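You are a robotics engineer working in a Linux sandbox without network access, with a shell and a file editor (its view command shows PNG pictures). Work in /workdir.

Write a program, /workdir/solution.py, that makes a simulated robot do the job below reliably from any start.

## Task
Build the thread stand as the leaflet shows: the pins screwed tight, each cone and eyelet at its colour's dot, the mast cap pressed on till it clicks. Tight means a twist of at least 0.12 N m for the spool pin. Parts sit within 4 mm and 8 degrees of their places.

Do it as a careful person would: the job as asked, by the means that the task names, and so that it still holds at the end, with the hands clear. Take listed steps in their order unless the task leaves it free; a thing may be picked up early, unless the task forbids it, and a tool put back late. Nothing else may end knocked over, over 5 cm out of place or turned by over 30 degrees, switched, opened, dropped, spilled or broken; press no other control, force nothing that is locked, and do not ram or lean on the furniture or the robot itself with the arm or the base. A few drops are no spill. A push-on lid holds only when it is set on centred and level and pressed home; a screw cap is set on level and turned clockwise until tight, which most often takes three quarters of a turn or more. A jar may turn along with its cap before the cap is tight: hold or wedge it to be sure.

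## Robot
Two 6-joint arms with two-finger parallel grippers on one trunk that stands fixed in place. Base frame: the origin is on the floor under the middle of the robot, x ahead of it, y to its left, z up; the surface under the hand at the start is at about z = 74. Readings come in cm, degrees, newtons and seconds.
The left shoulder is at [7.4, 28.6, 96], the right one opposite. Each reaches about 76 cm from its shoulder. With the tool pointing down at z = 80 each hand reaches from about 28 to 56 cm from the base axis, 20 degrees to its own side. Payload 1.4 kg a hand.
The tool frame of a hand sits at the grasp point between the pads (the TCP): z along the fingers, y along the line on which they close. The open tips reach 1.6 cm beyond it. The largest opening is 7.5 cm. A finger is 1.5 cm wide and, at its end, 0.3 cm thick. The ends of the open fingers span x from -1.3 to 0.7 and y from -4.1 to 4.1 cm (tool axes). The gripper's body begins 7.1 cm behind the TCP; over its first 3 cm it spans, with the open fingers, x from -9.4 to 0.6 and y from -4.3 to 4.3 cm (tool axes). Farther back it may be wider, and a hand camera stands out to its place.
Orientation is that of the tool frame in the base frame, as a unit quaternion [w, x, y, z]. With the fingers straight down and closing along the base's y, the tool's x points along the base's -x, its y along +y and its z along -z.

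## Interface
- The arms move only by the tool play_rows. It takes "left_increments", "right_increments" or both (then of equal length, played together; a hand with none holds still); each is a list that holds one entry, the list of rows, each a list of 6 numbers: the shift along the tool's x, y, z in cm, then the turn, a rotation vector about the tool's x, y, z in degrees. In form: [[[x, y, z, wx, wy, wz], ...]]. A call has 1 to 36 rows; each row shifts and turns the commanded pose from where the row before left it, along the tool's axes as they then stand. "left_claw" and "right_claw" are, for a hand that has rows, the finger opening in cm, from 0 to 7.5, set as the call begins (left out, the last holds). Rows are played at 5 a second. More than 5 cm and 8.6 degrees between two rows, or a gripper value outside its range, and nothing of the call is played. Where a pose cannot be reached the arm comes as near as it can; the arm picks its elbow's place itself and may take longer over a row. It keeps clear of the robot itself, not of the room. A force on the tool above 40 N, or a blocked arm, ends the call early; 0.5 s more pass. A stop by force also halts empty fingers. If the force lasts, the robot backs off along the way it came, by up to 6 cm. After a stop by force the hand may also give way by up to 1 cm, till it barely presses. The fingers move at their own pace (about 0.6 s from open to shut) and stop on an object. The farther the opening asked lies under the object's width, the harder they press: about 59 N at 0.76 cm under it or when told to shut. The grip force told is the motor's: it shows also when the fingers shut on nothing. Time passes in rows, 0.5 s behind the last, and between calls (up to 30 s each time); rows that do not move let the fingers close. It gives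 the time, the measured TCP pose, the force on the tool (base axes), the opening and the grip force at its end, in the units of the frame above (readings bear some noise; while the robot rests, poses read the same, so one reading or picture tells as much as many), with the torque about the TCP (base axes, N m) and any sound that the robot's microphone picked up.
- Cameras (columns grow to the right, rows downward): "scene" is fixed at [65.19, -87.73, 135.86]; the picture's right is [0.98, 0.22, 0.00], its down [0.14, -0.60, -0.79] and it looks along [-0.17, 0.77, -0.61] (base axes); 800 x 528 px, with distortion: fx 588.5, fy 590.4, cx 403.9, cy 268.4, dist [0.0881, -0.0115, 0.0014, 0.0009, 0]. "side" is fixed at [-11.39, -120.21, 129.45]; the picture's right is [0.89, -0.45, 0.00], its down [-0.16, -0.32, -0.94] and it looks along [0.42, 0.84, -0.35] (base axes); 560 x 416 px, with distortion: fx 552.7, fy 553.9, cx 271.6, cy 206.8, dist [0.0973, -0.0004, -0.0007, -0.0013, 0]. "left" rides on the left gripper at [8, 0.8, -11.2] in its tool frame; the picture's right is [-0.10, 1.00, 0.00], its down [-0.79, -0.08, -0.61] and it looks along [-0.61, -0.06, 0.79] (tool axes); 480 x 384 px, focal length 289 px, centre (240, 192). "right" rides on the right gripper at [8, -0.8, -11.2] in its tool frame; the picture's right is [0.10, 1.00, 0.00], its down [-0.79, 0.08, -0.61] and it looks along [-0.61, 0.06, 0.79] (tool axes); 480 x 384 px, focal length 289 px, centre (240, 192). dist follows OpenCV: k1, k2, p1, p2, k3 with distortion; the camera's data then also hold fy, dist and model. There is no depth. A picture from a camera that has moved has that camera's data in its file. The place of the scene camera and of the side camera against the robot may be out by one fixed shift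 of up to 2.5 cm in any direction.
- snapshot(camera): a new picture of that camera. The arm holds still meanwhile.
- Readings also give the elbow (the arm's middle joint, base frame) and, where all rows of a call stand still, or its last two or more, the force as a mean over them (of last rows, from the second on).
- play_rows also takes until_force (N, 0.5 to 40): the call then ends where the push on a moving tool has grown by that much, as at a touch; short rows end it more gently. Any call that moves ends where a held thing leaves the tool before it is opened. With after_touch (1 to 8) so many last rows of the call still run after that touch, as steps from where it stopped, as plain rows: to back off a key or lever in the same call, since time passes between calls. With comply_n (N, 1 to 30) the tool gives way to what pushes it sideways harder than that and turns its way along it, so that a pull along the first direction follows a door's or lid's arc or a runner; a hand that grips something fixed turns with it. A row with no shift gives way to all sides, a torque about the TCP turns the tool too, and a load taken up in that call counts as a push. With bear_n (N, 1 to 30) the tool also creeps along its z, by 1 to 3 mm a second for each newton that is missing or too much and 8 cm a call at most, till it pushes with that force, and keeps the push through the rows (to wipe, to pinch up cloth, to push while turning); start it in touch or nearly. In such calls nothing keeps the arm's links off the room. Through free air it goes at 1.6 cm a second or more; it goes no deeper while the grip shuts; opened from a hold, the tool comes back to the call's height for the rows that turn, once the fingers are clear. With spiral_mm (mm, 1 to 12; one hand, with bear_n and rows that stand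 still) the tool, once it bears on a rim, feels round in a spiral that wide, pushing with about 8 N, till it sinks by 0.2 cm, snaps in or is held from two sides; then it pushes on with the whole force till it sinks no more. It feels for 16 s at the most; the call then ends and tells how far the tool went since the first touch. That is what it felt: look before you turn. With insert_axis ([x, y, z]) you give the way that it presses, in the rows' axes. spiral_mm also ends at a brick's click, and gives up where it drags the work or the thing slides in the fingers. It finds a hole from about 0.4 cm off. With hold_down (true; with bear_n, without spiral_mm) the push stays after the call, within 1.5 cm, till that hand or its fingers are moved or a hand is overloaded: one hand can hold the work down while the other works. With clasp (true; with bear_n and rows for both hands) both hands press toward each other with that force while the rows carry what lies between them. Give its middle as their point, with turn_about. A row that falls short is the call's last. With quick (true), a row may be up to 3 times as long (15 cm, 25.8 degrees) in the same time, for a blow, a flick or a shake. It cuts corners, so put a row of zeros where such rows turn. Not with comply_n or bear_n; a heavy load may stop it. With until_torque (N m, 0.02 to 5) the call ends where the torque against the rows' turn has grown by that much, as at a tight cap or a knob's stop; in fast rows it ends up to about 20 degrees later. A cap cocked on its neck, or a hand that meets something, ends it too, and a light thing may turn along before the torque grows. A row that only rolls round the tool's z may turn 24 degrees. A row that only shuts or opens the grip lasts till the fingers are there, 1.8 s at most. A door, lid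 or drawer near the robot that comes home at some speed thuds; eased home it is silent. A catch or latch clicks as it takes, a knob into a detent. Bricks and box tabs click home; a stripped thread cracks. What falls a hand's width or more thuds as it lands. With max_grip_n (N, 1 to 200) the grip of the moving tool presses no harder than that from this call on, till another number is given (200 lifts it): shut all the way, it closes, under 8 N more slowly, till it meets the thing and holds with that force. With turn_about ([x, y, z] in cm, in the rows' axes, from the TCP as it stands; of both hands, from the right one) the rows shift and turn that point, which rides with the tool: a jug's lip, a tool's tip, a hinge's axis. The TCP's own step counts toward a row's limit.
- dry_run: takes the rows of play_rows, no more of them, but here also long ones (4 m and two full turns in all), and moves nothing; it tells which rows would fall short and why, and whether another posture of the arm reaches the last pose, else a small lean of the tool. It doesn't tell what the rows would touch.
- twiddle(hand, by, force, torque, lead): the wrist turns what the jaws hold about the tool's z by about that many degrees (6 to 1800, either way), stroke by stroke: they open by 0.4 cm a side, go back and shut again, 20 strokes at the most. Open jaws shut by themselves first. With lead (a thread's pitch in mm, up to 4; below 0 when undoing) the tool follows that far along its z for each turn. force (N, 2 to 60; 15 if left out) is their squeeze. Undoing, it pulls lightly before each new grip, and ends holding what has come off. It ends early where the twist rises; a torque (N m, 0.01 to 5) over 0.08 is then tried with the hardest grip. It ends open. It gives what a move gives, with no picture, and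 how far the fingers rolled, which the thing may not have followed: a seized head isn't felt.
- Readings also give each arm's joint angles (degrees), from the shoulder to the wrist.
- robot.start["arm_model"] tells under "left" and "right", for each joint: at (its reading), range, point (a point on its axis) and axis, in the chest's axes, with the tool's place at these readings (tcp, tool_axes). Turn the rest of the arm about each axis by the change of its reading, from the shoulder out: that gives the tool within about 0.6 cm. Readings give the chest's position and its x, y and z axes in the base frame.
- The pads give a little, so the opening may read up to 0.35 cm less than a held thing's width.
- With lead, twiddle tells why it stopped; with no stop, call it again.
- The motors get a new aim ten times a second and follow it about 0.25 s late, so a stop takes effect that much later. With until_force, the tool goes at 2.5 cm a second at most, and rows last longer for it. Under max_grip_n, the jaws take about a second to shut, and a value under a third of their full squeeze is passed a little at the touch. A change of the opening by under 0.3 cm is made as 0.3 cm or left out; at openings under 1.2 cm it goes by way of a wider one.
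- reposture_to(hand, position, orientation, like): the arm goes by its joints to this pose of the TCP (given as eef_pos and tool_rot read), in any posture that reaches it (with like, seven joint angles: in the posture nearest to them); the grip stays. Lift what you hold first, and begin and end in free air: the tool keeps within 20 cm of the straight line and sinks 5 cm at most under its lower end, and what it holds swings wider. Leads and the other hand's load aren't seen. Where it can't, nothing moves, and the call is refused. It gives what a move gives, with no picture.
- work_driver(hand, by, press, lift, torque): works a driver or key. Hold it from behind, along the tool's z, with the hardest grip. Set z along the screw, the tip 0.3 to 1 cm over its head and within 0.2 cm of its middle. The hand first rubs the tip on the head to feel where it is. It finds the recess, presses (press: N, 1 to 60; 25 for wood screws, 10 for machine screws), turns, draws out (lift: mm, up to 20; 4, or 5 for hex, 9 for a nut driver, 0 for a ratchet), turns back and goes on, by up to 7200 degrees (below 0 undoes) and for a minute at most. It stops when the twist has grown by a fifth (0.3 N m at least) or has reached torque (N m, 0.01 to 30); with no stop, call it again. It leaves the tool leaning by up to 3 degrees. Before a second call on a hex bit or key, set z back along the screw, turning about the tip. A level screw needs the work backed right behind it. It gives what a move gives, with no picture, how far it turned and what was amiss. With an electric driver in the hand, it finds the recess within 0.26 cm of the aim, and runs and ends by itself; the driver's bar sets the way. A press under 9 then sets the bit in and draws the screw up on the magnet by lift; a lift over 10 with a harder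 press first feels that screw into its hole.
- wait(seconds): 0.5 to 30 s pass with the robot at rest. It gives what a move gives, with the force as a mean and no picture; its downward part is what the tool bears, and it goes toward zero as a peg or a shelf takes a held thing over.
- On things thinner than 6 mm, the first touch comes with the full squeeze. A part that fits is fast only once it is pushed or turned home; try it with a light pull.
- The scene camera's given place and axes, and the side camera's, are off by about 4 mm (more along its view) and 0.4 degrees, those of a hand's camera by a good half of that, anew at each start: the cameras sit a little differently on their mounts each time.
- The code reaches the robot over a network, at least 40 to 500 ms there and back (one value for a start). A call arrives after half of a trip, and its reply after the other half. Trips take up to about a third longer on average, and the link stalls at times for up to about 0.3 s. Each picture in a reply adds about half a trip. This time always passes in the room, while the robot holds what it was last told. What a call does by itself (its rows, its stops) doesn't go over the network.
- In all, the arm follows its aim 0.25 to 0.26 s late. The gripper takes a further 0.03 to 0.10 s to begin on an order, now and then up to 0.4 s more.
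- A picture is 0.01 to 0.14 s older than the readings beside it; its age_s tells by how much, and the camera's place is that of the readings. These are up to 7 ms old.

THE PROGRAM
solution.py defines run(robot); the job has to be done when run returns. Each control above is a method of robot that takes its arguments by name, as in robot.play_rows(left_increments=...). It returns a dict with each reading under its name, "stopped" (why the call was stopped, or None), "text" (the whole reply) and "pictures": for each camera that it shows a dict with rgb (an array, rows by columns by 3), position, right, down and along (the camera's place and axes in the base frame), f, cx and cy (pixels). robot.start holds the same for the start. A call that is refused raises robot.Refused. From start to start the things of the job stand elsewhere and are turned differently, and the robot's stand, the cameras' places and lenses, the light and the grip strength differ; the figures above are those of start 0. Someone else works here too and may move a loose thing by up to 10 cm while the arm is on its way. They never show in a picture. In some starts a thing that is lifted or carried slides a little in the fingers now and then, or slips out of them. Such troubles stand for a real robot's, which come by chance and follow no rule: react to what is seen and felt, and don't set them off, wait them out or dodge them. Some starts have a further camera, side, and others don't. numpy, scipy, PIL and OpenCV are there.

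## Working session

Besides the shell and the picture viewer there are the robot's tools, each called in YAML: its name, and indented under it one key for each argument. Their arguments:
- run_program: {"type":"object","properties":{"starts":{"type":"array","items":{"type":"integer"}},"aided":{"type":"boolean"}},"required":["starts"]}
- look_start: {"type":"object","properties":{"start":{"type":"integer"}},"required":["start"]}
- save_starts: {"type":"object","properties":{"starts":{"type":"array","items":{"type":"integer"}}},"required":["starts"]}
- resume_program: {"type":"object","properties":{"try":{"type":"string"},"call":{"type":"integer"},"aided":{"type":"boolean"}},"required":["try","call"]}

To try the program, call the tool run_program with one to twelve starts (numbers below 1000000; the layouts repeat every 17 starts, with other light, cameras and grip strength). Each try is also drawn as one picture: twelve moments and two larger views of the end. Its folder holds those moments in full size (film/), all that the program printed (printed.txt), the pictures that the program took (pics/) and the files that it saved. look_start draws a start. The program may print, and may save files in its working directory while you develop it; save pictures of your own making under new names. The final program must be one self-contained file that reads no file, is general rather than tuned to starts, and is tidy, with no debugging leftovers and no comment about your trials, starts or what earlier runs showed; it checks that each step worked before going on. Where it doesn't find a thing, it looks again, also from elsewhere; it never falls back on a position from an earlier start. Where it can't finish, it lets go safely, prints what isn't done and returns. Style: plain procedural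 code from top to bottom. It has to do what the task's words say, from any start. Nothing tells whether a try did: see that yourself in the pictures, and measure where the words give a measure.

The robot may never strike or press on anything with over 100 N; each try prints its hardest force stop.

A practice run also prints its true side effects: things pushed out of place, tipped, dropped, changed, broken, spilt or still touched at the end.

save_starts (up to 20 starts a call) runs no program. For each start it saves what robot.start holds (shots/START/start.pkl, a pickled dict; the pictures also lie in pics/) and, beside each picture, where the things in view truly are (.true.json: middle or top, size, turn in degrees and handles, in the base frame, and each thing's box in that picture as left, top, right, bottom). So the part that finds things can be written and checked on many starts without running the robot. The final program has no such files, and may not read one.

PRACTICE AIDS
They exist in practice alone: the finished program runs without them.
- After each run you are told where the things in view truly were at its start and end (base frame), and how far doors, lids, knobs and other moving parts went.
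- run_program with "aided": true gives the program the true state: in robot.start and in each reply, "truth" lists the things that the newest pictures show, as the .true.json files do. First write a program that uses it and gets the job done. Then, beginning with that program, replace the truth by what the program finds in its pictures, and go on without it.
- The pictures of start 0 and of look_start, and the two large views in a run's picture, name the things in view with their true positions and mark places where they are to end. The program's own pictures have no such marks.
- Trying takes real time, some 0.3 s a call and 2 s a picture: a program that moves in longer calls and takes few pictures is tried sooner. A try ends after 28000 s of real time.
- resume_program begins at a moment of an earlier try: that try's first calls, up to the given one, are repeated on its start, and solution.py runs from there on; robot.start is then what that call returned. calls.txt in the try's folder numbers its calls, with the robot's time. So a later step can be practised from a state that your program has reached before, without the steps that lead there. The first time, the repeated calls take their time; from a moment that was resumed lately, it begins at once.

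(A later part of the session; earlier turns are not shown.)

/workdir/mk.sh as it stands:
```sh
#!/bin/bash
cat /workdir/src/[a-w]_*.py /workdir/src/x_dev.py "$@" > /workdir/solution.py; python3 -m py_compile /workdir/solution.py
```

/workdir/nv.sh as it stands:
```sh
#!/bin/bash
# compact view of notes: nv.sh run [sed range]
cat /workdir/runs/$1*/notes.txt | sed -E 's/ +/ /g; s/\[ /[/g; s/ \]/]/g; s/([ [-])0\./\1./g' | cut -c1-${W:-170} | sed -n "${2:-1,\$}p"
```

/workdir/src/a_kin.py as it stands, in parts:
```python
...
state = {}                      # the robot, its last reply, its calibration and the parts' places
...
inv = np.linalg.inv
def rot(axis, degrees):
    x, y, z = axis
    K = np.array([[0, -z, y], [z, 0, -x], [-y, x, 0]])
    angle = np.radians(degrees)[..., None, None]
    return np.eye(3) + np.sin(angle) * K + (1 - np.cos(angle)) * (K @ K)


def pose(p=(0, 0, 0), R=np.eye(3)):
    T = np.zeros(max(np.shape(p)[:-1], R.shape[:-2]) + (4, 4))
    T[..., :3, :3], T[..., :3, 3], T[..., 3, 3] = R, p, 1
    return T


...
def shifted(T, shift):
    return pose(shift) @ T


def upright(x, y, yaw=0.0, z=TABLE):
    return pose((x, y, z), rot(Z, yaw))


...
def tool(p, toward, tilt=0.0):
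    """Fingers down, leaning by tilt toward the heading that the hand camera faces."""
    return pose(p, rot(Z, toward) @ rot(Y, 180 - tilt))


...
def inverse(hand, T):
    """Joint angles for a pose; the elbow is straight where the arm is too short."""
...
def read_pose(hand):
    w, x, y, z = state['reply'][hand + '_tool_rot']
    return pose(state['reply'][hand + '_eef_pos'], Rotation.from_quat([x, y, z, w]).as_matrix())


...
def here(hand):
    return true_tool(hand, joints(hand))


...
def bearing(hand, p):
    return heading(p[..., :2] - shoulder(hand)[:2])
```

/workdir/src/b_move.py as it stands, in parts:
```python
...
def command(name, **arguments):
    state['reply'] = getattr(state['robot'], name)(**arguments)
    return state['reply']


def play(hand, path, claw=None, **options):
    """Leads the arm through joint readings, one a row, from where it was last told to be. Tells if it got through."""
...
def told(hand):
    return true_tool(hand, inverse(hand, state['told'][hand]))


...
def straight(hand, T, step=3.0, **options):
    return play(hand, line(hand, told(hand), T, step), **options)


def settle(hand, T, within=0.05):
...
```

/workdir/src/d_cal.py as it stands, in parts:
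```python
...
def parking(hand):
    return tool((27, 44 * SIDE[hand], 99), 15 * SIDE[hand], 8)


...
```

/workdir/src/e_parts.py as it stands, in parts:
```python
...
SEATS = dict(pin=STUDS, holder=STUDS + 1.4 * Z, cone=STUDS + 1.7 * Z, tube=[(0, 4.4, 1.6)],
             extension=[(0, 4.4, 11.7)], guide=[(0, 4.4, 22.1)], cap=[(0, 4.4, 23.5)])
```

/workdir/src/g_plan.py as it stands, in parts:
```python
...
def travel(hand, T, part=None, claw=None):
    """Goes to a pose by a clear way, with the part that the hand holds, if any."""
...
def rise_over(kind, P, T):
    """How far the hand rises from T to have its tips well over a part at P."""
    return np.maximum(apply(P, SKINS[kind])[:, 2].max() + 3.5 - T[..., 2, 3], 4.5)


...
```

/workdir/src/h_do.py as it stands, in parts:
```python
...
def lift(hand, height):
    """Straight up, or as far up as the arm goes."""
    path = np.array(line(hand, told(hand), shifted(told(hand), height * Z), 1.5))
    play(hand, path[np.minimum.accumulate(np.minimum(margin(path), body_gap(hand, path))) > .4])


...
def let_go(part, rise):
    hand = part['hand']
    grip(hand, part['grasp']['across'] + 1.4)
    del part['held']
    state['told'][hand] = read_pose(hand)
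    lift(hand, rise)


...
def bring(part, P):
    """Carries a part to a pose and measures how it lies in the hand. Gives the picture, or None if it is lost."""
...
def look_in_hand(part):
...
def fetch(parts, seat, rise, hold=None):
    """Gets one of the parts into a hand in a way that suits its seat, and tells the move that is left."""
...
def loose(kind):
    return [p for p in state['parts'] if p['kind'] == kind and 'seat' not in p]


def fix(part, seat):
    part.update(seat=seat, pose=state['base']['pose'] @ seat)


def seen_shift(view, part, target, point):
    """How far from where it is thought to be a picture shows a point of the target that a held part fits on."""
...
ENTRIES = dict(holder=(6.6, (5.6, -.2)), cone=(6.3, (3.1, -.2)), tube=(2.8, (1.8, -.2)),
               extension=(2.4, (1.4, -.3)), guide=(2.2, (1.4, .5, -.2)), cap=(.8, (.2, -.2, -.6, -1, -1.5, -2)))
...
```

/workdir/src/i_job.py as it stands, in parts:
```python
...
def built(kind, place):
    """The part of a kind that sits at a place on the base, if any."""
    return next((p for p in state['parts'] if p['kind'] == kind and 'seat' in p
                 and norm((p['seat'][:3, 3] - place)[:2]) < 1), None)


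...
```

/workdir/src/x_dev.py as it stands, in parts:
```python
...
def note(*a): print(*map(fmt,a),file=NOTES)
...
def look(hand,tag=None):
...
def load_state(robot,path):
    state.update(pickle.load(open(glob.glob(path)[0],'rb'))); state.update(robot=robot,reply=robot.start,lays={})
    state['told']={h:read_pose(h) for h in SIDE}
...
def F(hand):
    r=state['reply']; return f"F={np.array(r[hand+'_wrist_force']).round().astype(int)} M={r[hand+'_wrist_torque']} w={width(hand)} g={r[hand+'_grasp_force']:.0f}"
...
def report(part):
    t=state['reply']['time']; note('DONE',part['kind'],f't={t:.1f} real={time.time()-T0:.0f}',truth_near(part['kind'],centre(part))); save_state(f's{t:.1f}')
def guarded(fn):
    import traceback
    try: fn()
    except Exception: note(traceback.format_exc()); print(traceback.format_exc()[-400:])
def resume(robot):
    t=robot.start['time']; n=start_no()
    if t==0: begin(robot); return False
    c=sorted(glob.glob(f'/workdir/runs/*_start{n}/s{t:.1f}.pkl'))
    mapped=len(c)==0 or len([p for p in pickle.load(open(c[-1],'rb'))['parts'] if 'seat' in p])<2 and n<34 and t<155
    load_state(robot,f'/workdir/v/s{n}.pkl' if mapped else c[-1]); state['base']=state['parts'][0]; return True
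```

View /workdir/runs/027_start32/film.png

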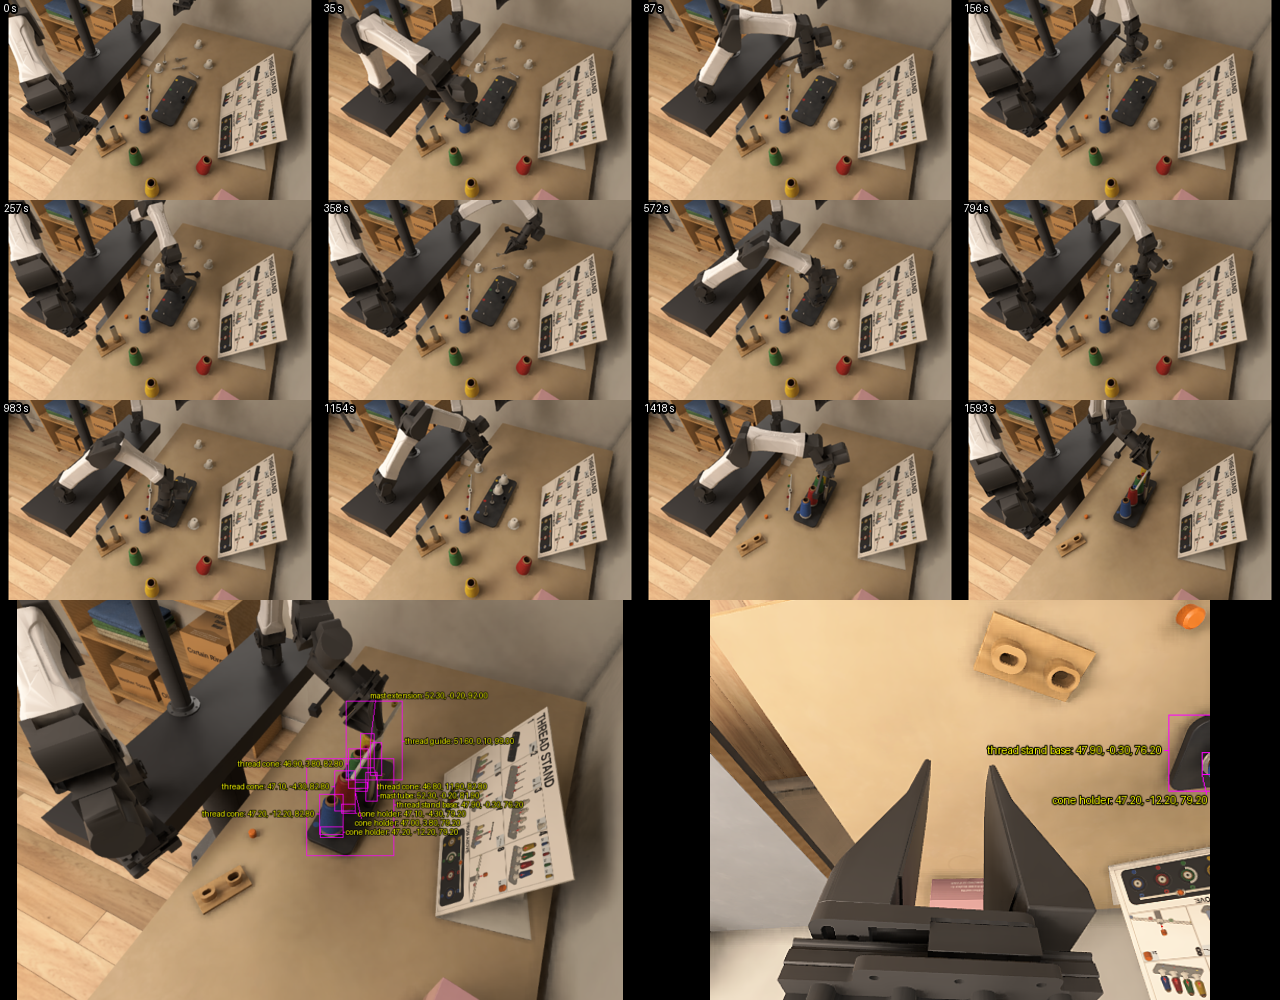

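```bash
cd /workdir && ./nv.sh 027 76,245 | grep -v "^ \[" | grep -v "^ shut\|^move\|^ down" | sed -E 's/ w=.*//' 
```

```text
 target [.07 .08 -.01] .87 [.07 .08 -.01] .90
 level .10 [.04 .09 .5] F=[3 -1 8] M=[.1, .11, .02]
 turn [.09 .1 .48] F=[3 -2 6] M=[.04, .15, .09]
 pull [.06 .04 .95] F=[0 0 -15] M=[.02, -.12, .01]
 0 [.08 .04 -.03] .54 F=[7 -3 0] M=[.03, .11, .06]
 1 [.07 -.07 .05] .60 F=[6 -3 1] M=[.07, .19, .08]
 2 [.02 .02 -.05] .39 F=[-7 3 1] M=[-.05, .03, .1]
 3 [-.06 -.03 -.07] .32 F=[-1 1 0] M=[-.01, .05, .06]
 4 [.06 -.02 -.03] .68 F=[6 -2 0] M=[.03, .08, .08]
 5 [-.01 -.03 -.08] .06 F=[-7 4 0] M=[-.13, -.07, .08]
 6 [.06 .03 -.] .50 F=[-2 2 0] M=[-.17, -.17, .07]
 7 [.02 -.01 -.01] .57 F=[-7 4 0] M=[-.18, -.2, .06]
 8 [-.05 -.03 -.06] 2.82 F=[2 -3 2] M=[-.08, -.09, .48]
 9 [.06 -.28 -.07] 1.90 F=[7 -4 0] M=[.01, .07, .36]
DONE pin t=830.4 real=902 None
stroke right .67 140 25 -90
take pin left [-.08 -.01 .15 . .01 -.] .78 .40
 held [-.12 -.01 -.06 -.03 -7.44 -.16] .66
 set [. .11 -.16] F=[-2 3 5] M=[-.25, .23, .06]
take pin right [-.49 .2 .01 -. -. .] .43 .38
 held [-.45 .02 -.02 .29 1.21 -.07] .86
 target [.71 -.31 -.03] .34 [.73 -.31 -.06] .27
 level .10 [.01 .07 .89] F=[-5 -3 13] M=[-.02, -.09, -.01]
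 turn [.45 .12 .68] F=[-5 -2 6] M=[-.07, .02, .08]
 pull [.38 .19 1.06] F=[-1 -1 -15] M=[.13, -.02, .04]
 0 [.28 -.14 .19] .34 F=[2 -1 -1] M=[-.07, -.06, .04]
 1 [.32 -.23 -.02] .17 F=[-5 -3 1] M=[.0, -.11, .13]
 2 [.25 -.1 -.05] .34 F=[-7 -4 0] M=[.03, -.15, .09]
 3 [.27 .01 .18] .66 F=[-4 -2 0] M=[-.09, .2, .07]
 4 [.27 -.02 .05] .37 F=[-2 -3 1] M=[-.02, .28, .05]
 5 [.28 -.1 .02] .43 F=[-4 -3 0] M=[-.06, .04, .09]
 6 [.29 -.12 -.] .65 F=[-4 -2 0] M=[-.11, .08, .07]
 7 [.3 -.16 .1] .28 F=[1 1 0] M=[-.06, .22, .05]
 8 [.29 -.09 -.01] .34 F=[-7 -3 -1] M=[-.09, -.1, .13]
 9 [.29 -.04 .12] 2.12 F=[-4 -3 0] M=[-.04, -.02, .32]
 10 [.28 -.16 -.03] 2.07 F=[-2 -3 0] M=[-.06, .03, .36]
DONE pin t=1079.1 real=1203 None
take holder left [-.16 .04 .12 . -. .] .88 .55
 held [.03 -. -.03 .03 -.57 .02] .92
 target [.41 -.08 .04] .50 [.31 -.14 .02] .72
 level 5.60 [-.14 .02 5.67] F=[0 0 4] M=[.04, .09, .04]
 level -.20 [-.19 -.01 -.02] F=[-3 2 7] M=[-.03, -.09, -.02]
DONE holder t=1112.3 real=1234 None
take holder left [-.23 -.11 .13 . -. .] .85 .58
 held [-.11 .01 -.1 .03 -.78 -.03] .88
 target [.69 -.19 -.03] .71 [.66 -.21 -.03] .74
 level 5.60 [-.21 .1 5.66] F=[0 1 1] M=[.0, .02, .02]
 level -.20 [-.23 .14 .06] F=[0 0 7] M=[.04, -.04, -.02]
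DONE holder t=1140.0 real=1264 None
take holder right [-.1 -.3 .13 . -. -.] .76 .57
 held [.05 . .04 -.02 -.53 -.02] .87
 target [.39 -.29 .1] .33 [.38 -.27 .1] .29
 level 5.60 [.09 .04 5.78] F=[0 0 1] M=[-.01, .06, -.01]
 level -.20 [.18 -.04 .03] F=[-2 -2 0] M=[.01, .0, .02]
DONE holder t=1179.5 real=1301 None
take holder right [-.25 -.08 .18 . -. .] .74 .53
 held [-.11 .01 -.07 .06 -.41 -.08] .85
 target [.7 -.39 .22] .56 [.71 -.39 .22] .51
 level 5.60 [.08 .02 5.77] F=[2 0 2] M=[.0, .03, -.01]
 level -.20 [.11 .05 -.01] F=[0 0 3] M=[-.04, .02, -.01]
DONE holder t=1206.0 real=1328 None
take cone right [-.09 .05 .09 -. -. .] .85 .60
 held [-.11 .02 -.07 .11 .58 -.07] .92
 target [. . .] .00 [. . .] .00
 level 3.10 [.13 .06 3.34] F=[0 2 1] M=[-.05, .01, -.01]
 level -.20 [.12 . .] F=[2 1 3] M=[-.18, .17, .02]
DONE cone t=1240.0 real=1370 None
take cone right [-.07 .01 .02 -. -. -.] .88 .65
 held [-.07 .03 -.02 .07 .61 -.01] .89
 target [.14 -.05 .04] .63 [.14 -.05 .04] .00
 level 3.10 [-.01 .07 3.09] F=[0 0 2] M=[-.05, .09, .06]
 level -.20 [.21 .05 -.07] F=[1 0 2] M=[-.07, .11, -.01]
DONE cone t=1272.7 real=1410 None
take cone right [-.2 .02 .15 -. -. -.] .85 .58
 held [-.17 .04 .02 .23 .74 -.25] .89
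 target [.24 -.51 .15] .69 [.24 -.51 .15] .00
 level 3.10 [.1 .12 3.36] F=[0 -1 1] M=[-.01, .04, .0]
 level -.20 [.25 .09 .02] F=[0 -1 2] M=[.0, .03, .06]
DONE cone t=1306.1 real=1450 None
take cone right [-.19 .05 -.02 -. -. .] .87 .62
 held [-.11 .03 .04 .18 .79 -.09] .87
 target [.55 -.32 .07] .50 [.55 -.32 .07] .00
 level 3.10 [.11 .11 3.13] F=[-3 0 1] M=[.02, .02, -.03]
 level -.20 [.36 .1 -.02] F=[2 2 1] M=[-.11, .11, .03]
DONE cone t=1334.7 real=1488 None
take tube right [-.07 -.05 -.02 . . -3.33] .75 .46
 held [-. .02 -.15 .17 1.53 -.21] .93
 target [.36 -.06 -.01] .47 [.32 -.08 -.03] .58
 level 1.80 [-.14 .22 2.71] F=[7 0 10] M=[-.33, .22, .03]
 level 1.80 [.16 .29 2.63] F=[2 -1 11] M=[-.28, .1, .0]
 level 1.80 [.01 .09 2.72] F=[4 0 7] M=[-.27, .15, .02]
 level 1.80 [.11 .31 2.73] F=[8 1 8] M=[-.37, .21, -.08]
 level 1.80 [.16 .03 1.95] F=[1 1 1] M=[-.03, .01, -.01]
 level -.20 [.15 -.01 .06] F=[0 1 2] M=[-.03, -.01, .04]
DONE tube t=1385.2 real=1583 None
```

```bash
cd /workdir && ./nv.sh 027 246,300 | grep -v "^ shut\|^ down" | sed -E 's/ M=.*//' ; cat showlog.py ov.py
```

```text
move 4.22 True [30.28 -39.72 81.08] [51.68 -.17 85.7] 1.00 [-.71 7.22]
 [54 take t=1391]
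take extension right [-.09 -.19 -.01 . . 2.26] .76 .59
 [55 look_in_hand t=1408]
 held [-.09 .02 -.03 -.15 .57 -.25] .87
 target [.29 .18 -.09] .52 [.3 .17 -.09] .37
 level 1.40 [-.05 .18 2.34] F=[5 -1 11]
 level 1.40 [-. .24 2.28] F=[-8 -5 4]
 level 1.40 [.06 .21 2.37] F=[4 0 10]
 level 1.40 [.31 .49 2.32] F=[5 1 8]
 level 1.40 [-.08 .25 2.37] F=[4 0 10]
 level 1.40 [.1 .24 2.29] F=[-8 -4 5]
 level 1.40 [.05 .3 2.39] F=[5 -1 11]
 level 1.40 [-. .22 2.36] F=[5 0 10]
 level 1.40 [-.05 .26 2.35] F=[4 -1 11]
 level 1.40 [-.03 -.02 1.21] F=[7 3 1]
 level -.30 [.1 .02 .05] F=[9 2 8]
 [56 down t=1467]
 [57 after t=1471]
DONE extension t=1471.2 real=1778 None
move 10.59 False [32.19 -1.53 74.7] [44. 31.5 74.] 1.00 [-.94 1.82]
 [58 take t=1486]
take guide left [-.01 .71 -. -. . -4.86] .31 .28
 [59 look_in_hand t=1499]
 held [. -.05 .12 .14 -.6 -1.22] .70
 set [.04 -.15 -.08] F=[-1 0 4]
move 4.59 True [44. 31.5 74.7] [51.68 -.17 96.1] 1.00 [-.77 2.14]
 [60 take t=1508]
take guide left [.05 .06 .03 . -. .1] .73 .63
 [61 look_in_hand t=1523]
 held [-.44 -.02 -.21 -.05 20.07 .44] .79
 target [.22 .14 -.03] .51 [.25 .14 -.04] .53
 level 1.40 [.03 .06 1.76] F=[-2 1 1]
 level .50 [.42 -.26 1.63] F=[-3 2 4]
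 level 1.40 [.08 -.06 1.68] F=[0 0 3]
 level .50 [.41 -.25 1.57] F=[0 -1 6]
 level 1.40 [.07 .02 1.66] F=[5 -5 3]
 level .50 [.48 -.22 1.5] F=[0 -1 6]
 level 1.40 [.17 -.13 1.77] F=[0 0 3]
 level .50 [.53 -.29 1.53] F=[1 -2 6]
 level 1.40 [-.04 -.01 1.61] F=[4 -4 3]
 level .50 [.38 -.15 1.44] F=[0 0 6]
 level 1.40 [.77 -.39 2.66] F=[2 -3 6]
 level 1.40 [.04 -.08 1.6] F=[-1 2 3]
 level .50 [.34 -.3 1.43] F=[-1 0 6]
 level 1.40 [.54 -.45 2.55] F=[0 -1 5]
 level 1.40 [-.02 .01 1.59] F=[1 -1 1]
 level .50 [.43 -.25 1.44] F=[0 -1 6]
 level 1.40 [.55 -.26 2.56] F=[2 -2 4]
from dev import *
def show(run,idx=None,cols=3,scale=1.3,out='/workdir/v/a.png',crop=None):
    L=load(run); idx=range(len(L)) if idx is None else [i for i in idx if i<len(L)]
    ims=[(255*(L[i]['pic']['rgb'][:,:,::-1]/255.)**.8).astype(np.uint8) for i in idx]
    if crop: ims=[i[crop[1]:crop[3],crop[0]:crop[2]] if i.shape[1]==480 else cv2.resize(i,(crop[2]-crop[0],crop[3]-crop[1])) for i in ims]
    mont(ims,out,cols,scale,[f"{i} {L[i]['tag']}" for i in idx])
if __name__=='__main__':
    a=sys.argv
    show(a[1],eval(a[2]) if len(a)>2 else None,int(a[3]) if len(a)>3 else 3,float(a[4]) if len(a)>4 else 1.3,crop=eval(a[5]) if len(a)>5 else None)
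from dev import *
def ov(run,idx,s=2,cols=2,crop=None):
    L=load(run); ims=[]
    for i in idx:
        e=L[i]; v=view_of(e); T=true_tool(v['hand'],v['q'])
        ims.append(draw(v,[(SHAPES[p['kind']],inv(v['eye'])@(T@p['held'] if 'held' in p else p['pose'])) for p in e['parts'] if norm((T@p['held'] if 'held' in p else p['pose'])[:3,3]-T[:3,3])<25],s,crop or (60,0,420,250)))
    mont(ims,'v/a.png',cols,1,[f"{i} {L[i]['tag']}" for i in idx])
if __name__=='__main__': ov(sys.argv[1],eval(sys.argv[2]),*[eval(a) for a in sys.argv[3:]])
```

```bash
cd /workdir && python3 ov.py 027 "[52-1,55,58,59,60,61]" 1.6 2 "(40,0,440,260)"
```

```text
(no output)
```

View /workdir/v/a.png

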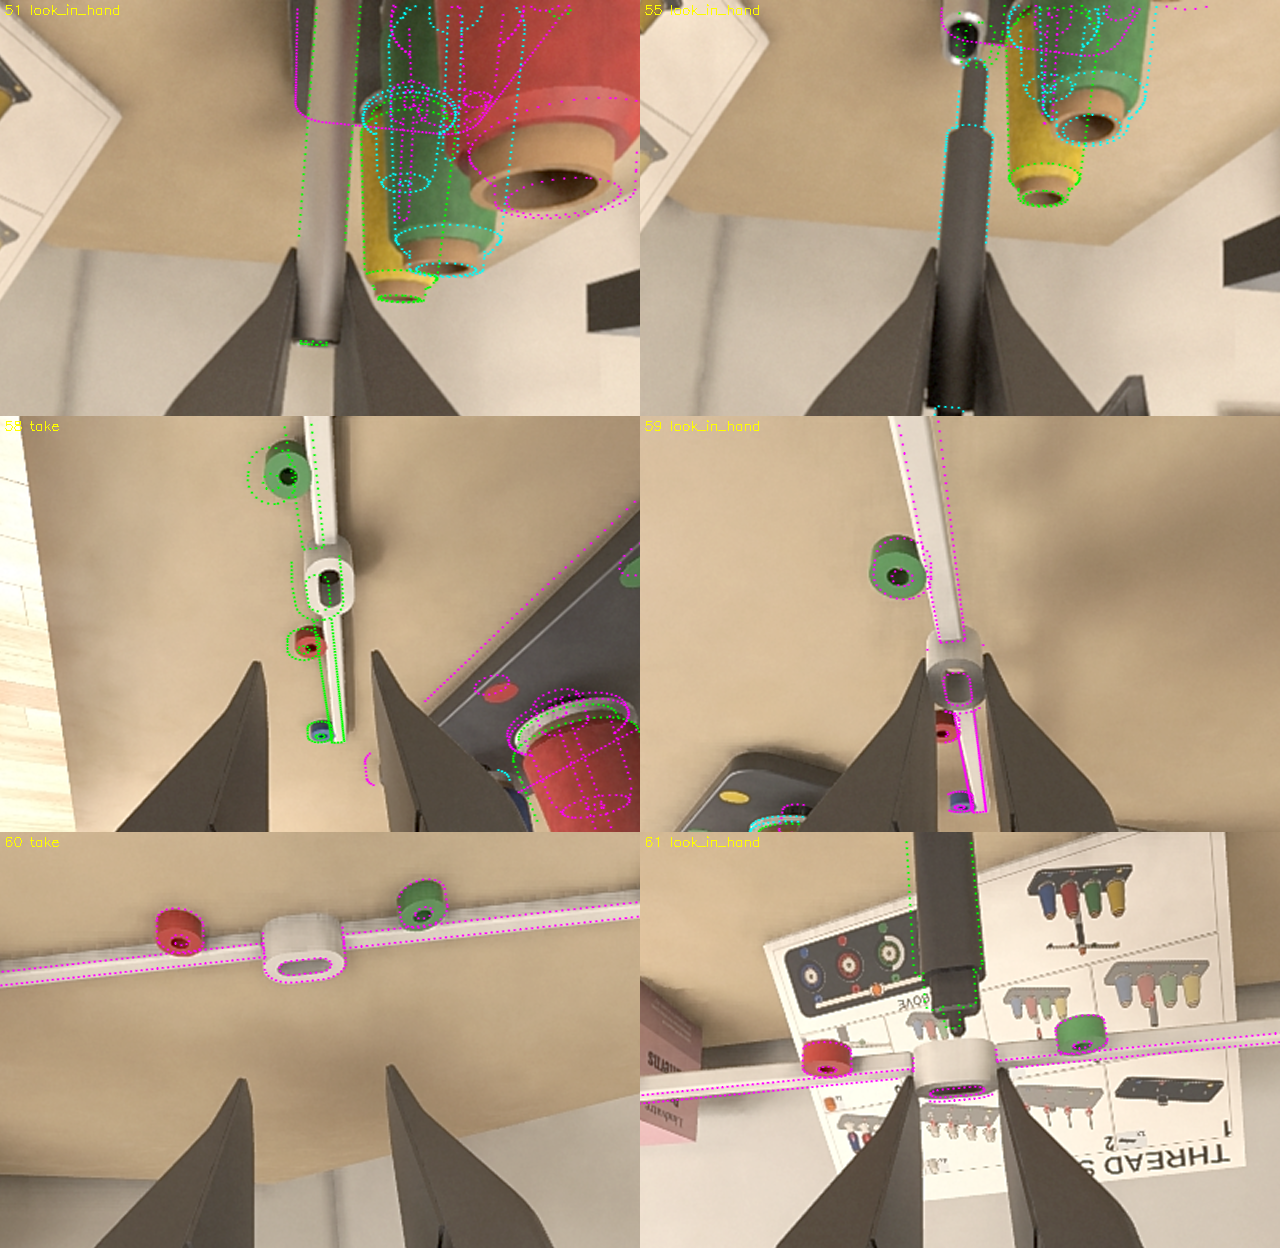

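```bash
cd /workdir && cat > src/t19.py <<'E'
def run(robot):
    resume(robot)
    def job():
        for hand,p,tilt in (('right',(52,-8,96),45),('left',(48,8,92),20)):
            T0=tool(p,bearing(hand,np.array(p,float)),tilt); R=rot(Z,-bearing(hand,np.array(p,float)))
            travel(hand,shifted(T0,3*Z),claw=0)
            E=lambda T:(R@(here(hand)-T)[:3,3]*100).round().astype(int)
            rng=np.random.default_rng(1)
            for mode in 'ABCD':
                out=[]
                for k in range(3):
                    T=shifted(T0,np.r_[rng.normal(0,.3,2),0]); straight(hand,shifted(T,1.2*Z),step=1); row=[E(shifted(T,1.2*Z))]
                    if mode=='A':
                        settle(hand,shifted(T,1.2*Z)); row.append(E(shifted(T,1.2*Z))); straight(hand,T,step=.5); row.append(E(T))
                    if mode=='B':
                        c=np.zeros(3)
                        for z in (.7,.35,0):
                            straight(hand,shifted(T,z*Z+c),step=.3); row.append(E(shifted(T,z*Z))); c-=(here(hand)-shifted(T,z*Z))[:3,3]
                    if mode=='C':
                        straight(hand,T,step=.5); row.append(E(T))
                        for _ in range(2): play(hand,[inverse(hand,state['told'][hand])]*5); row.append(E(T))
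                    if mode=='D':
                        straight(hand,T,step=.5); row.append(E(T))
                        for _ in range(3): straight(hand,shifted(told(hand),(T-here(hand))[:3,3])); row.append(E(T))
                    out.append(' '.join(','.join(map(str,r)) for r in row))
                note(hand[0],mode,' | '.join(out))
            travel(hand,parking(hand))
    guarded(job)
E
./mk.sh src/t19.py
```

```text
(no output)
```

resume_program:
  try: "026_start32"
  call: 72

```text
start 32: the program ran to its end; ended at 277 s after 111 calls; force stops 0; side effects: none; picture: runs/028_start32/film.png
truly, at the start (base frame, cm): thread stand base middle [47.2, 0.0, 76.2], turned -91.0 degrees; cone holder middle [61.5, -10.2, 76.2], turned -152.0 degrees; thread cone middle [57.4, -45.2, 79.5], turned 27.0 degrees; cone holder middle [28.7, 16.1, 76.2], turned 18.0 degrees; thread cone middle [45.6, -37.9, 79.5], turned -11.0 degrees; cone holder middle [42.3, 48.1, 76.2], turned 10.0 degrees; thread cone middle [72.4, -28.5, 79.5], turned 56.0 degrees; cone holder middle [54.6, 32.9, 76.2], turned 2.0 degrees; thread cone middle [41.5, -23.0, 79.5], turned 24.0 degrees; mast tube middle [33.2, -34.0, 81.0], turned -119.0 degrees; mast extension middle [30.2, -39.6, 81.1], turned -119.0 degrees; thread guide middle [31.7, -1.7, 74.7], turned -63.0 degrees; spool pin middle [49.5, 21.3, 74.7], turned 157.0 degrees; spool pin middle [38.9, 22.5, 74.7], turned -146.0 degrees; spool pin middle [29.5, 22.9, 78.0], turned -109.0 degrees; spool pin middle [37.4, 31.0, 74.7], turned 50.0 degrees
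truly, at the end (base frame, cm): thread stand base middle [47.2, 0.0, 76.2], turned -91.0 degrees; cone holder middle [61.5, -10.2, 76.2], turned -152.0 degrees; thread cone middle [57.4, -45.2, 79.5], turned 27.0 degrees; cone holder middle [28.7, 16.1, 76.2], turned 18.0 degrees; thread cone middle [45.6, -37.9, 79.5], turned -11.0 degrees; cone holder middle [42.3, 48.1, 76.2], turned 10.0 degrees; thread cone middle [72.4, -28.5, 79.5], turned 56.0 degrees; cone holder middle [54.6, 32.9, 76.2], turned 2.0 degrees; thread cone middle [41.5, -23.0, 79.5], turned 24.0 degrees; mast tube middle [33.2, -34.0, 81.0], turned -119.0 degrees; mast extension middle [30.2, -39.6, 81.1], turned -119.0 degrees; thread guide middle [31.7, -1.7, 74.7], turned -63.0 degrees; spool pin middle [49.5, 21.3, 74.7], turned 157.0 degrees; spool pin middle [38.9, 22.5, 74.7], turned -146.0 degrees; spool pin middle [29.5, 22.9, 78.0], turned -109.0 degrees; spool pin middle [37.4, 31.0, 74.7], turned 50.0 degrees
```

```bash
cd /workdir && W=250 ./nv.sh 028
```

```text
r A -9,10,-4 10,3,2 -3,2,-2 | -1,10,-13 -5,2,-7 -9,4,0 | -1,12,4 2,-1,-4 -7,4,-2
r B 9,-1,-22 -3,-4,-22 2,0,8 -7,6,4 | 10,0,-9 4,-2,5 -5,-4,-12 -1,-3,3 | 6,-11,-21 2,-9,-6 3,7,-6 -4,-1,5
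r C 13,-6,-30 1,-5,-11 1,-4,-11 1,-4,-12 | 0,0,-18 7,3,0 5,3,-6 4,3,-7 | 3,-2,-28 -5,-9,5 -6,-8,4 -6,-8,3
r D 5,-5,-32 -11,-4,-10 9,1,7 3,-7,-2 -9,5,-14 | -1,-3,-11 -3,0,1 -4,-1,-1 -3,-1,-10 18,-6,4 | -3,2,-4 -7,-9,-12 2,3,1 2,3,2 1,-3,-1
l A 10,17,-11 7,2,12 -6,6,-7 | 2,8,9 4,1,3 7,-2,14 | 8,-8,-10 11,-2,12 2,-1,9
l B 9,-2,-8 3,-8,12 -2,-1,-3 -3,2,1 | -3,-12,23 -2,-1,25 0,-9,1 -4,7,-12 | 6,-10,13 -11,-8,16 11,-3,13 0,8,-16
l C 6,7,6 4,-3,35 3,-4,34 3,-4,34 | 0,-5,12 -2,-6,18 -3,-7,17 -3,-7,17 | 5,3,18 1,0,21 0,-1,21 0,-1,20
l D 5,-3,-4 0,-1,20 -6,-3,2 -2,-3,2 -2,-4,2 | 2,-10,25 -3,-17,26 3,0,13 -3,-5,-10 8,10,4 | 0,-17,24 8,-13,24 -11,1,-16 7,2,7 7,2,9
```

```bash
cd /workdir && cat > rc.sh <<'E'
#!/bin/bash
# resume calls of a run: rc.sh run
for d in /workdir/runs/$1*/; do echo -n "$(basename $d): "; grep DONE $d/notes.txt | while read a k t r; do t=${t#t=}; echo -n "$k@$(awk -v t=$t '($2+0)==(t+0){n=$1} END{print n}' $d/calls.txt) "; done; echo; done
E
chmod +x rc.sh; ./rc.sh 027; ls runs/027_start32/*.pkl | tr '\n' ' '; grep -n "1334.7\|1385.2" runs/027_start32/calls.txt
cat > src/t20.py <<'E'
def spiral(hand, mm=4, force=8):
    down = read_pose(hand)[:3, :3].T @ -Z
    r=command('play_rows', **{hand + '_increments': [[[0] * 6] * 4]}, bear_n=force, spiral_mm=mm, insert_axis=down.tolist())
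    state['told'][hand] = read_pose(hand); return r
def run(robot):
    resume(robot)
    def job():
      for kind,under in (('tube',None),('extension','tube'),('guide','extension')):
        place=SEATS[kind][0]; seat=pose(place); entry,levels=ENTRIES[kind]
        move = fetch(loose(kind), state['base']['pose'] @ seat, entry + 1)
        part, hand, P = move['part'], move['hand'], move['place']
        view = bring(part, shifted(P, (entry + 1) * Z))
        P = shifted(P, seen_shift(view, part, built(under,place) or state['base'], P[:3, 3] + entry * Z))
        for a,b in((.25,0),(0,.25),(-.25,0),(0,-.25),(0,0)):
            T=P@inv(part['held']); across=T[:3,1]; A=shifted(T,(entry+.5)*Z+a*np.cross(across,Z)+b*across)
            straight(hand,A); settle(hand,A,.08); r=spiral(hand)
            note(kind,a,b,(here(hand)-T)[:3,3],F(hand),state['reply']['time'])
            if a==.25: note(r['text'][:700])
            if a or b:
                lift(hand,entry+1-(here(hand)-T)[2,3]); look_in_hand(part)
        look(hand,'down'); let_go(part,rise_over(kind,P,T)); fix(part,seat); look(hand,'after'); report(part)
    guarded(job)
def resume(robot):
    load_state(robot,'/workdir/runs/027_start32/s1334.7.pkl'); state['base']=state['parts'][0]
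    state['base']['pose']=upright(47.9,-.3,-89.3)
    for p in state['parts']:
        if 'seat' in p: fix(p,p['seat'])
E
./mk.sh src/t20.py
```

```text
027_start32: pin@152 pin@269 pin@367 pin@479 holder@500 holder@521 holder@545 holder@566 cone@588 cone@610 cone@633 cone@655 tube@694 extension@768 
runs/027_start32/log.pkl runs/027_start32/s1079.1.pkl runs/027_start32/s1112.3.pkl runs/027_start32/s1140.0.pkl runs/027_start32/s1179.5.pkl runs/027_start32/s1206.0.pkl runs/027_start32/s1240.0.pkl runs/027_start32/s1272.7.pkl runs/027_start32/s1306.1.pkl runs/027_start32/s1334.7.pkl runs/027_start32/s1385.2.pkl runs/027_start32/s1471.2.pkl runs/027_start32/s342.5.pkl runs/027_start32/s609.9.pkl runs/027_start32/s830.4.pkl 655:655 1334.7 s play_rows
694:694 1385.2 s play_rows
```

resume_program:
  try: "027_start32"
  call: 655

```text
start 32: the program ran to its end; ended at 1732 s after 152 calls; force stops 0; side effects: none; picture: runs/029_start32/film.png
truly, at the start (base frame, cm): thread stand base middle [47.2, 0.0, 76.2], turned -91.0 degrees; cone holder middle [61.5, -10.2, 76.2], turned -152.0 degrees; thread cone middle [57.4, -45.2, 79.5], turned 27.0 degrees; cone holder middle [28.7, 16.1, 76.2], turned 18.0 degrees; thread cone middle [45.6, -37.9, 79.5], turned -11.0 degrees; cone holder middle [42.3, 48.1, 76.2], turned 10.0 degrees; thread cone middle [72.4, -28.5, 79.5], turned 56.0 degrees; cone holder middle [54.6, 32.9, 76.2], turned 2.0 degrees; thread cone middle [41.5, -23.0, 79.5], turned 24.0 degrees; mast tube middle [33.2, -34.0, 81.0], turned -119.0 degrees; mast extension middle [30.2, -39.6, 81.1], turned -119.0 degrees; thread guide middle [31.7, -1.7, 74.7], turned -63.0 degrees; spool pin middle [49.5, 21.3, 74.7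], turned 157.0 degrees; spool pin middle [38.9, 22.5, 74.7], turned -146.0 degrees; spool pin middle [29.5, 22.9, 78.0], turned -109.0 degrees; spool pin middle [37.4, 31.0, 74.7], turned 50.0 degrees
truly, at the end (base frame, cm): thread stand base middle [47.9, -0.3, 76.2], turned -89.0 degrees; cone holder middle [47.2, -12.2, 79.2], turned -154.0 degrees; thread cone middle [46.8, 11.8, 82.8], turned 75.0 degrees; cone holder middle [47.1, -4.3, 79.2], turned -13.0 degrees; thread cone middle [46.9, 3.8, 82.8], turned 65.0 degrees; cone holder middle [46.8, 11.8, 79.2], turned -48.0 degrees; thread cone middle [47.1, -4.3, 82.8], turned 86.0 degrees; cone holder middle [47.0, 3.8, 79.2], turned -29.0 degrees; thread cone middle [47.2, -12.2, 82.8], turned 37.0 degrees; mast tube middle [52.2, -0.2, 81.9], turned -88.0 degrees; mast extension middle [52.2, -0.2, 92.0], turned -88.0 degrees; thread guide middle [51.8, -0.3, 96.8], turned -88.0 degrees; spool pin middle [46.8, 11.7, 79.6], turned 56.0 degrees; spool pin middle [47.3, -12.3, 79.6], turned 132.0 degrees; spool pin middle [47.0, 3.7, 79.6], turned -48.0 degrees; spool pin middle [47.1, -4.3, 79.6], turned 60.0 degrees
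```

```bash
cd /workdir && W=420 ./nv.sh 029 | grep -v "^ \[\|^ shut\|^ down\|^move"
```

```text
take tube right [.11 -.07 -. . . .44] .79 .44
 held [.01 . -.04 .33 .88 -.08] .90
 target [-.06 .03 .02] .77 [-.05 .01 .01] .91
 !! 1376.90 {'the right tool went since the first touch': '[.0, -.03, -.06]'}
tube .25 0 [-.13 .22 2.38] F=[3 0 11] M=[-.11, .06, -.01] w=1.36 g=45 1376.90
time: 1376.9
left_eef_pos: [27.2, 44.18, 99.4]
left_tool_rot: [.077, -.115, .99, .009]
left_wrist_force: [-.2, .0, -.5]
left_mean force: [.02, -.02, -.02]
left_wrist_torque: [-.01, -.01, .01]
left_width: 4.93
left_grasp_force: .0
left_joint angles: [-32.4, -2.4, .0, 102.8, 71.2, 87.2, -18.9]
left_elbow: [6.79, 30.49, 122.4]
right_eef_pos: [52.19, -.2, 89.37]
right_tool_rot: [-.304, .647, -.631, -.302]
right_wrist_force: [3.1, -.4, 11.4]
right_mean force: [.02, -1.8, 9.09]
right_wrist_torque: [-.11, .06, -.01]
right_width: 1.36
right_grasp_force: 44.8
right_joint angles: [23.1, 49.4, .0, 61.6, 43.7, 44.4, -57.5]
right_elbow: [26.29, -21.31, 113.21]
right joints allow
 held [-.05 . -.05 -.36 .96 .32] .99
 !! 1399.50 {'the right tool went since the first touch': '[.02, .03, -.09]'}
tube 0 .25 [-.32 -.12 2.4] F=[-6 -2 8] M=[.05, .08, .0] w=1.33 g=44 1399.50
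 held [-.03 . -.07 .04 .71 .25] .97
 !! 1409.80 {'stopped': 'stopped in row 4 (right hand): it sank and bears again, or is held from two sides; the commanded pose is now t', 'the right tool went since the first touch': '[.11, .27, -2.8]', 'stopped in row 4 (right hand)': 'it sank and bears again, or is held from two sides; the commanded pose is now the measured one'}
tube -.25 0 [-.01 -.04 .01] F=[1 -1 1] M=[-.04, .08, .02] w=1.33 g=44 1409.80
 held [. -. -.01 .11 .79 .01] .99
 !! 1431.70 {'the right tool went since the first touch': '[.01, .03, -.04]'}
tube 0 -.25 [.32 -.13 2.43] F=[-6 -2 9] M=[-.08, .07, -.03] w=1.33 g=44 1431.70
 held [-.01 -. -.04 .12 1.07 .11] 1.00
 !! 1441.20 {'stopped': 'stopped in row 4 (right hand): it sank and bears again, or is held from two sides; the commanded pose is now t', 'the right tool went since the first touch': '[.17, .05, -2.78]', 'stopped in row 4 (right hand)': 'it sank and bears again, or is held from two sides; the commanded pose is now the measured one'}
tube 0 0 [-.05 .21 .02] F=[-1 -1 2] M=[-.02, -.01, .02] w=1.33 g=44 1441.20
DONE tube t=1444.2 real=1762 None
take extension right [-.04 -.12 -.01 . . 1.64] .81 .59
 held [-.07 .03 -. -.21 -.04 -.07] .89
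 target [.02 -.06 .06] .75 [.04 -.07 .06] .58
 !! 1489.90 {'the right tool went since the first touch': '[-.02, -.08, -.02]'}
extension .25 0 [.01 .18 -.31] F=[2 0 11] M=[-.29, .05, .02] w=1.29 g=45 1489.90
time: 1489.9
left_eef_pos: [27.2, 44.17, 99.4]
left_tool_rot: [.077, -.115, .99, .009]
left_wrist_force: [.4, -.1, -.9]
left_mean force: [-.02, -.06, .01]
left_wrist_torque: [.01, -.01, .01]
left_width: 4.93
left_grasp_force: .1
left_joint angles: [-32.4, -2.4, .0, 102.8, 71.2, 87.1, -18.9]
left_elbow: [6.79, 30.49, 122.4]
right_eef_pos: [52.46, -.39, 92.9]
right_tool_rot: [-.292, .644, -.643, -.293]
right_wrist_force: [2.3, -.5, 11.2]
right_mean force: [.27, -1.69, 8.86]
right_wrist_torque: [-.29, .05, .02]
right_width: 1.29
right_grasp_force: 45.1
right_joint angles: [23.2, 50.6, .0, 50.6, 54.7, 46.1, -57.1]
right_elbow: [26.58, -21.19, 112.81]
right joints allow 
 held [.02 . .05 -.33 .09 -.09] .85
 !! 1505.40 {'stopped': 'stopped in row 4 (right hand): it sank and bears again, or is held from two sides; the commanded pose is now t', 'the right tool went since the first touch': '[-.1, .32, -2.41]', 'stopped in row 4 (right hand)': 'it sank and bears again, or is held from two sides; the commanded pose is now the measured one'}
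extension 0 .25 [-.35 .49 -.06] F=[6 3 3] M=[-.11, .05, -.01] w=1.29 g=45 1505.40
 held [-.03 -. .05 -.04 .79 -.29] .86
 !! 1520.40 {'stopped': 'stopped in row 4 (right hand): it sank and bears again, or is held from two sides; the commanded pose is now t', 'the right tool went since the first touch': '[-.2, .67, -2.38]', 'stopped in row 4 (right hand)': 'it sank and bears again, or is held from two sides; the commanded pose is now the measured one'}
extension -.25 0 [-.35 .63 -.11] F=[6 1 4] M=[-.12, .01, -.03] w=1.29 g=45 1520.40
 held [-.03 . .05 -.05 .54 -.16] .92
 !! 1543.00 {'the right tool went since the first touch': '[-.04, -.03, -.06]'}
extension 0 -.25 [.25 .07 1.88] F=[-8 -3 8] M=[.01, -.09, .01] w=1.29 g=45 1543.00
 held [-.02 . .05 -.09 -.45 -.01] .86
 !! 1559.50 {'stopped': 'stopped in row 4 (right hand): it sank and bears again, or is held from two sides; the commanded pose is now t', 'the right tool went since the first touch': '[-.35, .52, -2.42]', 'stopped in row 4 (right hand)': 'it sank and bears again, or is held from two sides; the commanded pose is now the measured one'}
extension 0 0 [-.31 .73 -.18] F=[6 1 3] M=[-.06, .06, .0] w=1.29 g=45 1559.50
DONE extension t=1563.0 real=2142 None
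take guide left [-.11 .51 -.01 . -. -.48] .52 .53
 held [-.04 -.04 .16 .56 -.48 .09] .69
 set [.04 -.01 -.1] F=[0 0 2] M=[-.09, -.04, .02] w=1.71 g=45
take guide left [.01 .06 .04 . -. -.09] .68 .61
 held [-.04 -.02 .11 .07 -.12 .03] .61
 target [.17 .24 .02] .94 [.18 .24 .02] .91
 !! 1633.80 {'the left tool went since the first touch': '[.06, .03, -.03]'}
guide .25 0 [.86 -.56 2.01] F=[2 -2 11] M=[.05, -.02, .08] w=2.69 g=42 1633.80
time: 1633.8
left_eef_pos: [52.72, -.71, 100.68]
left_tool_rot: [.437, -.02, .899, -.028]
left_wrist_force: [1.9, -2.4, 10.6]
left_mean force: [-.12, .09, 9.4]
left_wrist_torque: [.05, -.02, .08]
left_width: 2.69
left_grasp_force: 42.2
left_joint angles: [39.4, 33.7, .0, 66.4, 34.4, 118.3, 30.0]
left_elbow: [18.79, 19.39, 117.99]
right_eef_pos: [26.9, -44.09, 99.48]
right_tool_rot: [.068, .13, .989, -.012]
right_wrist_force: [.1, .3, -.1]
right_mean force: [-.18, .12, .01]
right_wrist_torque: [.03, .0, .0]
right_width: 2.8
right_grasp_force: .1
right_joint angles: [-32.3, -2.2, .0, 102.5, 72.1, 88.0, -17.3]
right_elbow: [6.89, -30.49, 122.39]
left joints allow a tur
 held [.03 -. . -.02 -.7 .09] .51
 !! 1656.20 {'the left tool went since the first touch': '[-.09, .03, -.02]'}
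guide 0 .25 [-.16 .01 1.96] F=[2 -1 11] M=[-.01, .05, .02] w=2.69 g=42 1656.20
 held [.01 .01 -.01 .27 -.89 -.43] .52
 !! 1680.70 {'the left tool went since the first touch': '[-.08, -.05, -.08]'}
guide -.25 0 [.34 -.45 -.31] F=[-6 4 8] M=[.14, -.05, .14] w=2.69 g=43 1680.70
 held [-.07 . . -.14 3.01 .26] .59
 !! 1705.00 {'the left tool went since the first touch': '[-.15, -.06, -.09]'}
guide 0 -.25 [.21 -.62 -.29] F=[2 -1 12] M=[.21, .02, .09] w=2.69 g=42 1705.00
 held [-.05 -. . .21 1.8 .38] .59
 !! 1729.00 {'the left tool went since the first touch': '[-.08, -.03, -.09]'}
guide 0 0 [.24 -.44 -.26] F=[2 -1 10] M=[.16, .03, .07] w=2.69 g=43 1729.00
DONE guide t=1732.0 real=2649 None
```

```bash
cd /workdir && ./rc.sh 029 && ls runs | tail -3
cat > src/t21.py <<'E'
def run(robot):
    load_state(robot,'/workdir/runs/029_start32/s1732.0.pkl'); state['base']=state['parts'][0]
    def job():
        kind='cap'; place=SEATS[kind][0]; seat=pose(place); entry=.8
        move = fetch(loose(kind), state['base']['pose'] @ seat, 2.5)
        part, hand, P = move['part'], move['hand'], move['place']
        view = bring(part, shifted(P, 2 * Z))
        P = shifted(P, seen_shift(view, part, built('extension',place), P[:3, 3] + entry * Z))
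        T=P@inv(part['held']); settle(hand,shifted(T,1.3*Z))
        for z in (1.0,.6,.3,0,-.3,-.6,-.9,-1.2,-1.5,-1.9,-2.3):
            straight(hand,shifted(T,z*Z),step=.3); note(z,(here(hand)-T)[:3,3],F(hand))
            if z in(.3,-.9,-2.3): look(hand,'press')
        straight(hand,T); straight(hand,shifted(T,.5*Z),step=.3); note('pull',(here(hand)-T)[:3,3],F(hand)); straight(hand,T)
        let_go(part,4); fix(part,seat); look(hand,'after'); report(part)
    guarded(job)
E
./mk.sh src/t21.py
```

```text
029_start32: tube@699 extension@744 guide@806 
027_start32
028_start32
029_start32
```

resume_program:
  try: "029_start32"
  call: 806

```text
start 32: the program ran to its end; ended at 1772 s after 37 calls; force stops 0; side effects: none; picture: runs/030_start32/film.png
truly, at the start (base frame, cm): thread stand base middle [47.2, 0.0, 76.2], turned -91.0 degrees; cone holder middle [61.5, -10.2, 76.2], turned -152.0 degrees; thread cone middle [57.4, -45.2, 79.5], turned 27.0 degrees; cone holder middle [28.7, 16.1, 76.2], turned 18.0 degrees; thread cone middle [45.6, -37.9, 79.5], turned -11.0 degrees; cone holder middle [42.3, 48.1, 76.2], turned 10.0 degrees; thread cone middle [72.4, -28.5, 79.5], turned 56.0 degrees; cone holder middle [54.6, 32.9, 76.2], turned 2.0 degrees; thread cone middle [41.5, -23.0, 79.5], turned 24.0 degrees; mast tube middle [33.2, -34.0, 81.0], turned -119.0 degrees; mast extension middle [30.2, -39.6, 81.1], turned -119.0 degrees; thread guide middle [31.7, -1.7, 74.7], turned -63.0 degrees; spool pin middle [49.5, 21.3, 74.7], turned 157.0 degrees; spool pin middle [38.9, 22.5, 74.7], turned -146.0 degrees; spool pin middle [29.5, 22.9, 78.0], turned -109.0 degrees; spool pin middle [37.4, 31.0, 74.7], turned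 50.0 degrees
truly, at the end (base frame, cm): thread stand base middle [47.9, -0.3, 76.2], turned -89.0 degrees; cone holder middle [47.2, -12.2, 79.2], turned -154.0 degrees; thread cone middle [46.8, 11.8, 82.8], turned 75.0 degrees; cone holder middle [47.1, -4.3, 79.2], turned -13.0 degrees; thread cone middle [46.9, 3.8, 82.8], turned 65.0 degrees; cone holder middle [46.8, 11.8, 79.2], turned -48.0 degrees; thread cone middle [47.1, -4.3, 82.8], turned 86.0 degrees; cone holder middle [47.0, 3.8, 79.2], turned -29.0 degrees; thread cone middle [47.2, -12.2, 82.8], turned 37.0 degrees; mast tube middle [52.2, -0.2, 81.8], turned -90.0 degrees; mast extension middle [52.3, -0.2, 92.0], turned -90.0 degrees; thread guide middle [51.9, -0.2, 96.8], turned -90.0 degrees; spool pin middle [46.8, 11.7, 79.6], turned 56.0 degrees; spool pin middle [47.0, 3.7, 79.6], turned -48.0 degrees; spool pin middle [47.1, -4.3, 79.6], turned 60.0 degrees; mast cap middle [52.3, -0.2, 98.6], turned -31.0 degrees
```

```bash
cd /workdir && W=220 ./nv.sh 030; python3 ov.py 030 "[0,1,2,3,4,5]" 2 3 "(130,20,350,230)"
```

```text
move 3.53 True [29.93 -21.48 74.72] [52.3 -.25 97.5] 1.00 [-.77 1.83]
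 [0 take t=1737]
take cap left [-.23 -.05 .02 -. . -.] 1.00 .70
 down [.09 .03 .2] F=[0 0 2] M=[.02, .02, .05] w=3.6 g=0
 shut F=[-1 1 1] M=[.11, .05, .01] w=1.75 g=54
 [1 look_in_hand t=1752]
 held [.01 -.01 -.01 .08 .24 .] 1.00
 target [-.03 -.09 .04] .42 [-.01 -.09 .03] .92
1.00 [-.01 .01 1.02] F=[1 -2 2] M=[.05, .03, .0] w=1.75 g=54
0.60 [-.04 .07 .53] F=[5 -2 1] M=[-.02, .05, -.03] w=1.75 g=54
0.30 [.02 .1 .29] F=[6 -4 2] M=[-.01, .05, .02] w=1.75 g=54
 [2 press t=1759]
0 [.24 -.05 .27] F=[7 -4 4] M=[.01, .03, -.02] w=1.75 g=54
-.30 [.38 -.24 .2] F=[5 -3 5] M=[.0, .05, -.03] w=1.75 g=54
-.60 [.59 -.28 .19] F=[4 -3 6] M=[.01, .06, -.03] w=1.75 g=54
-.90 [.74 -.5 .13] F=[5 -5 7] M=[.06, .14, -.07] w=1.75 g=55
 [3 press t=1762]
-1.20 [.85 -.5 .05] F=[5 -3 9] M=[.07, .13, -.01] w=1.75 g=54
-1.50 [.94 -.49 -.04] F=[2 -2 10] M=[.07, .09, .01] w=1.75 g=54
-1.90 [1.01 -.53 -.14] F=[1 -1 13] M=[.11, .13, .04] w=1.75 g=54
-2.30 [1.04 -.57 -.19] F=[-1 0 15] M=[.13, .17, .06] w=1.75 g=54
 [4 press t=1766]
pull [.14 .11 .69] F=[-10 6 -4] M=[-.04, -.03, .05] w=1.75 g=54
 [5 after t=1772]
DONE cap t=1771.9 real=1453 None
```

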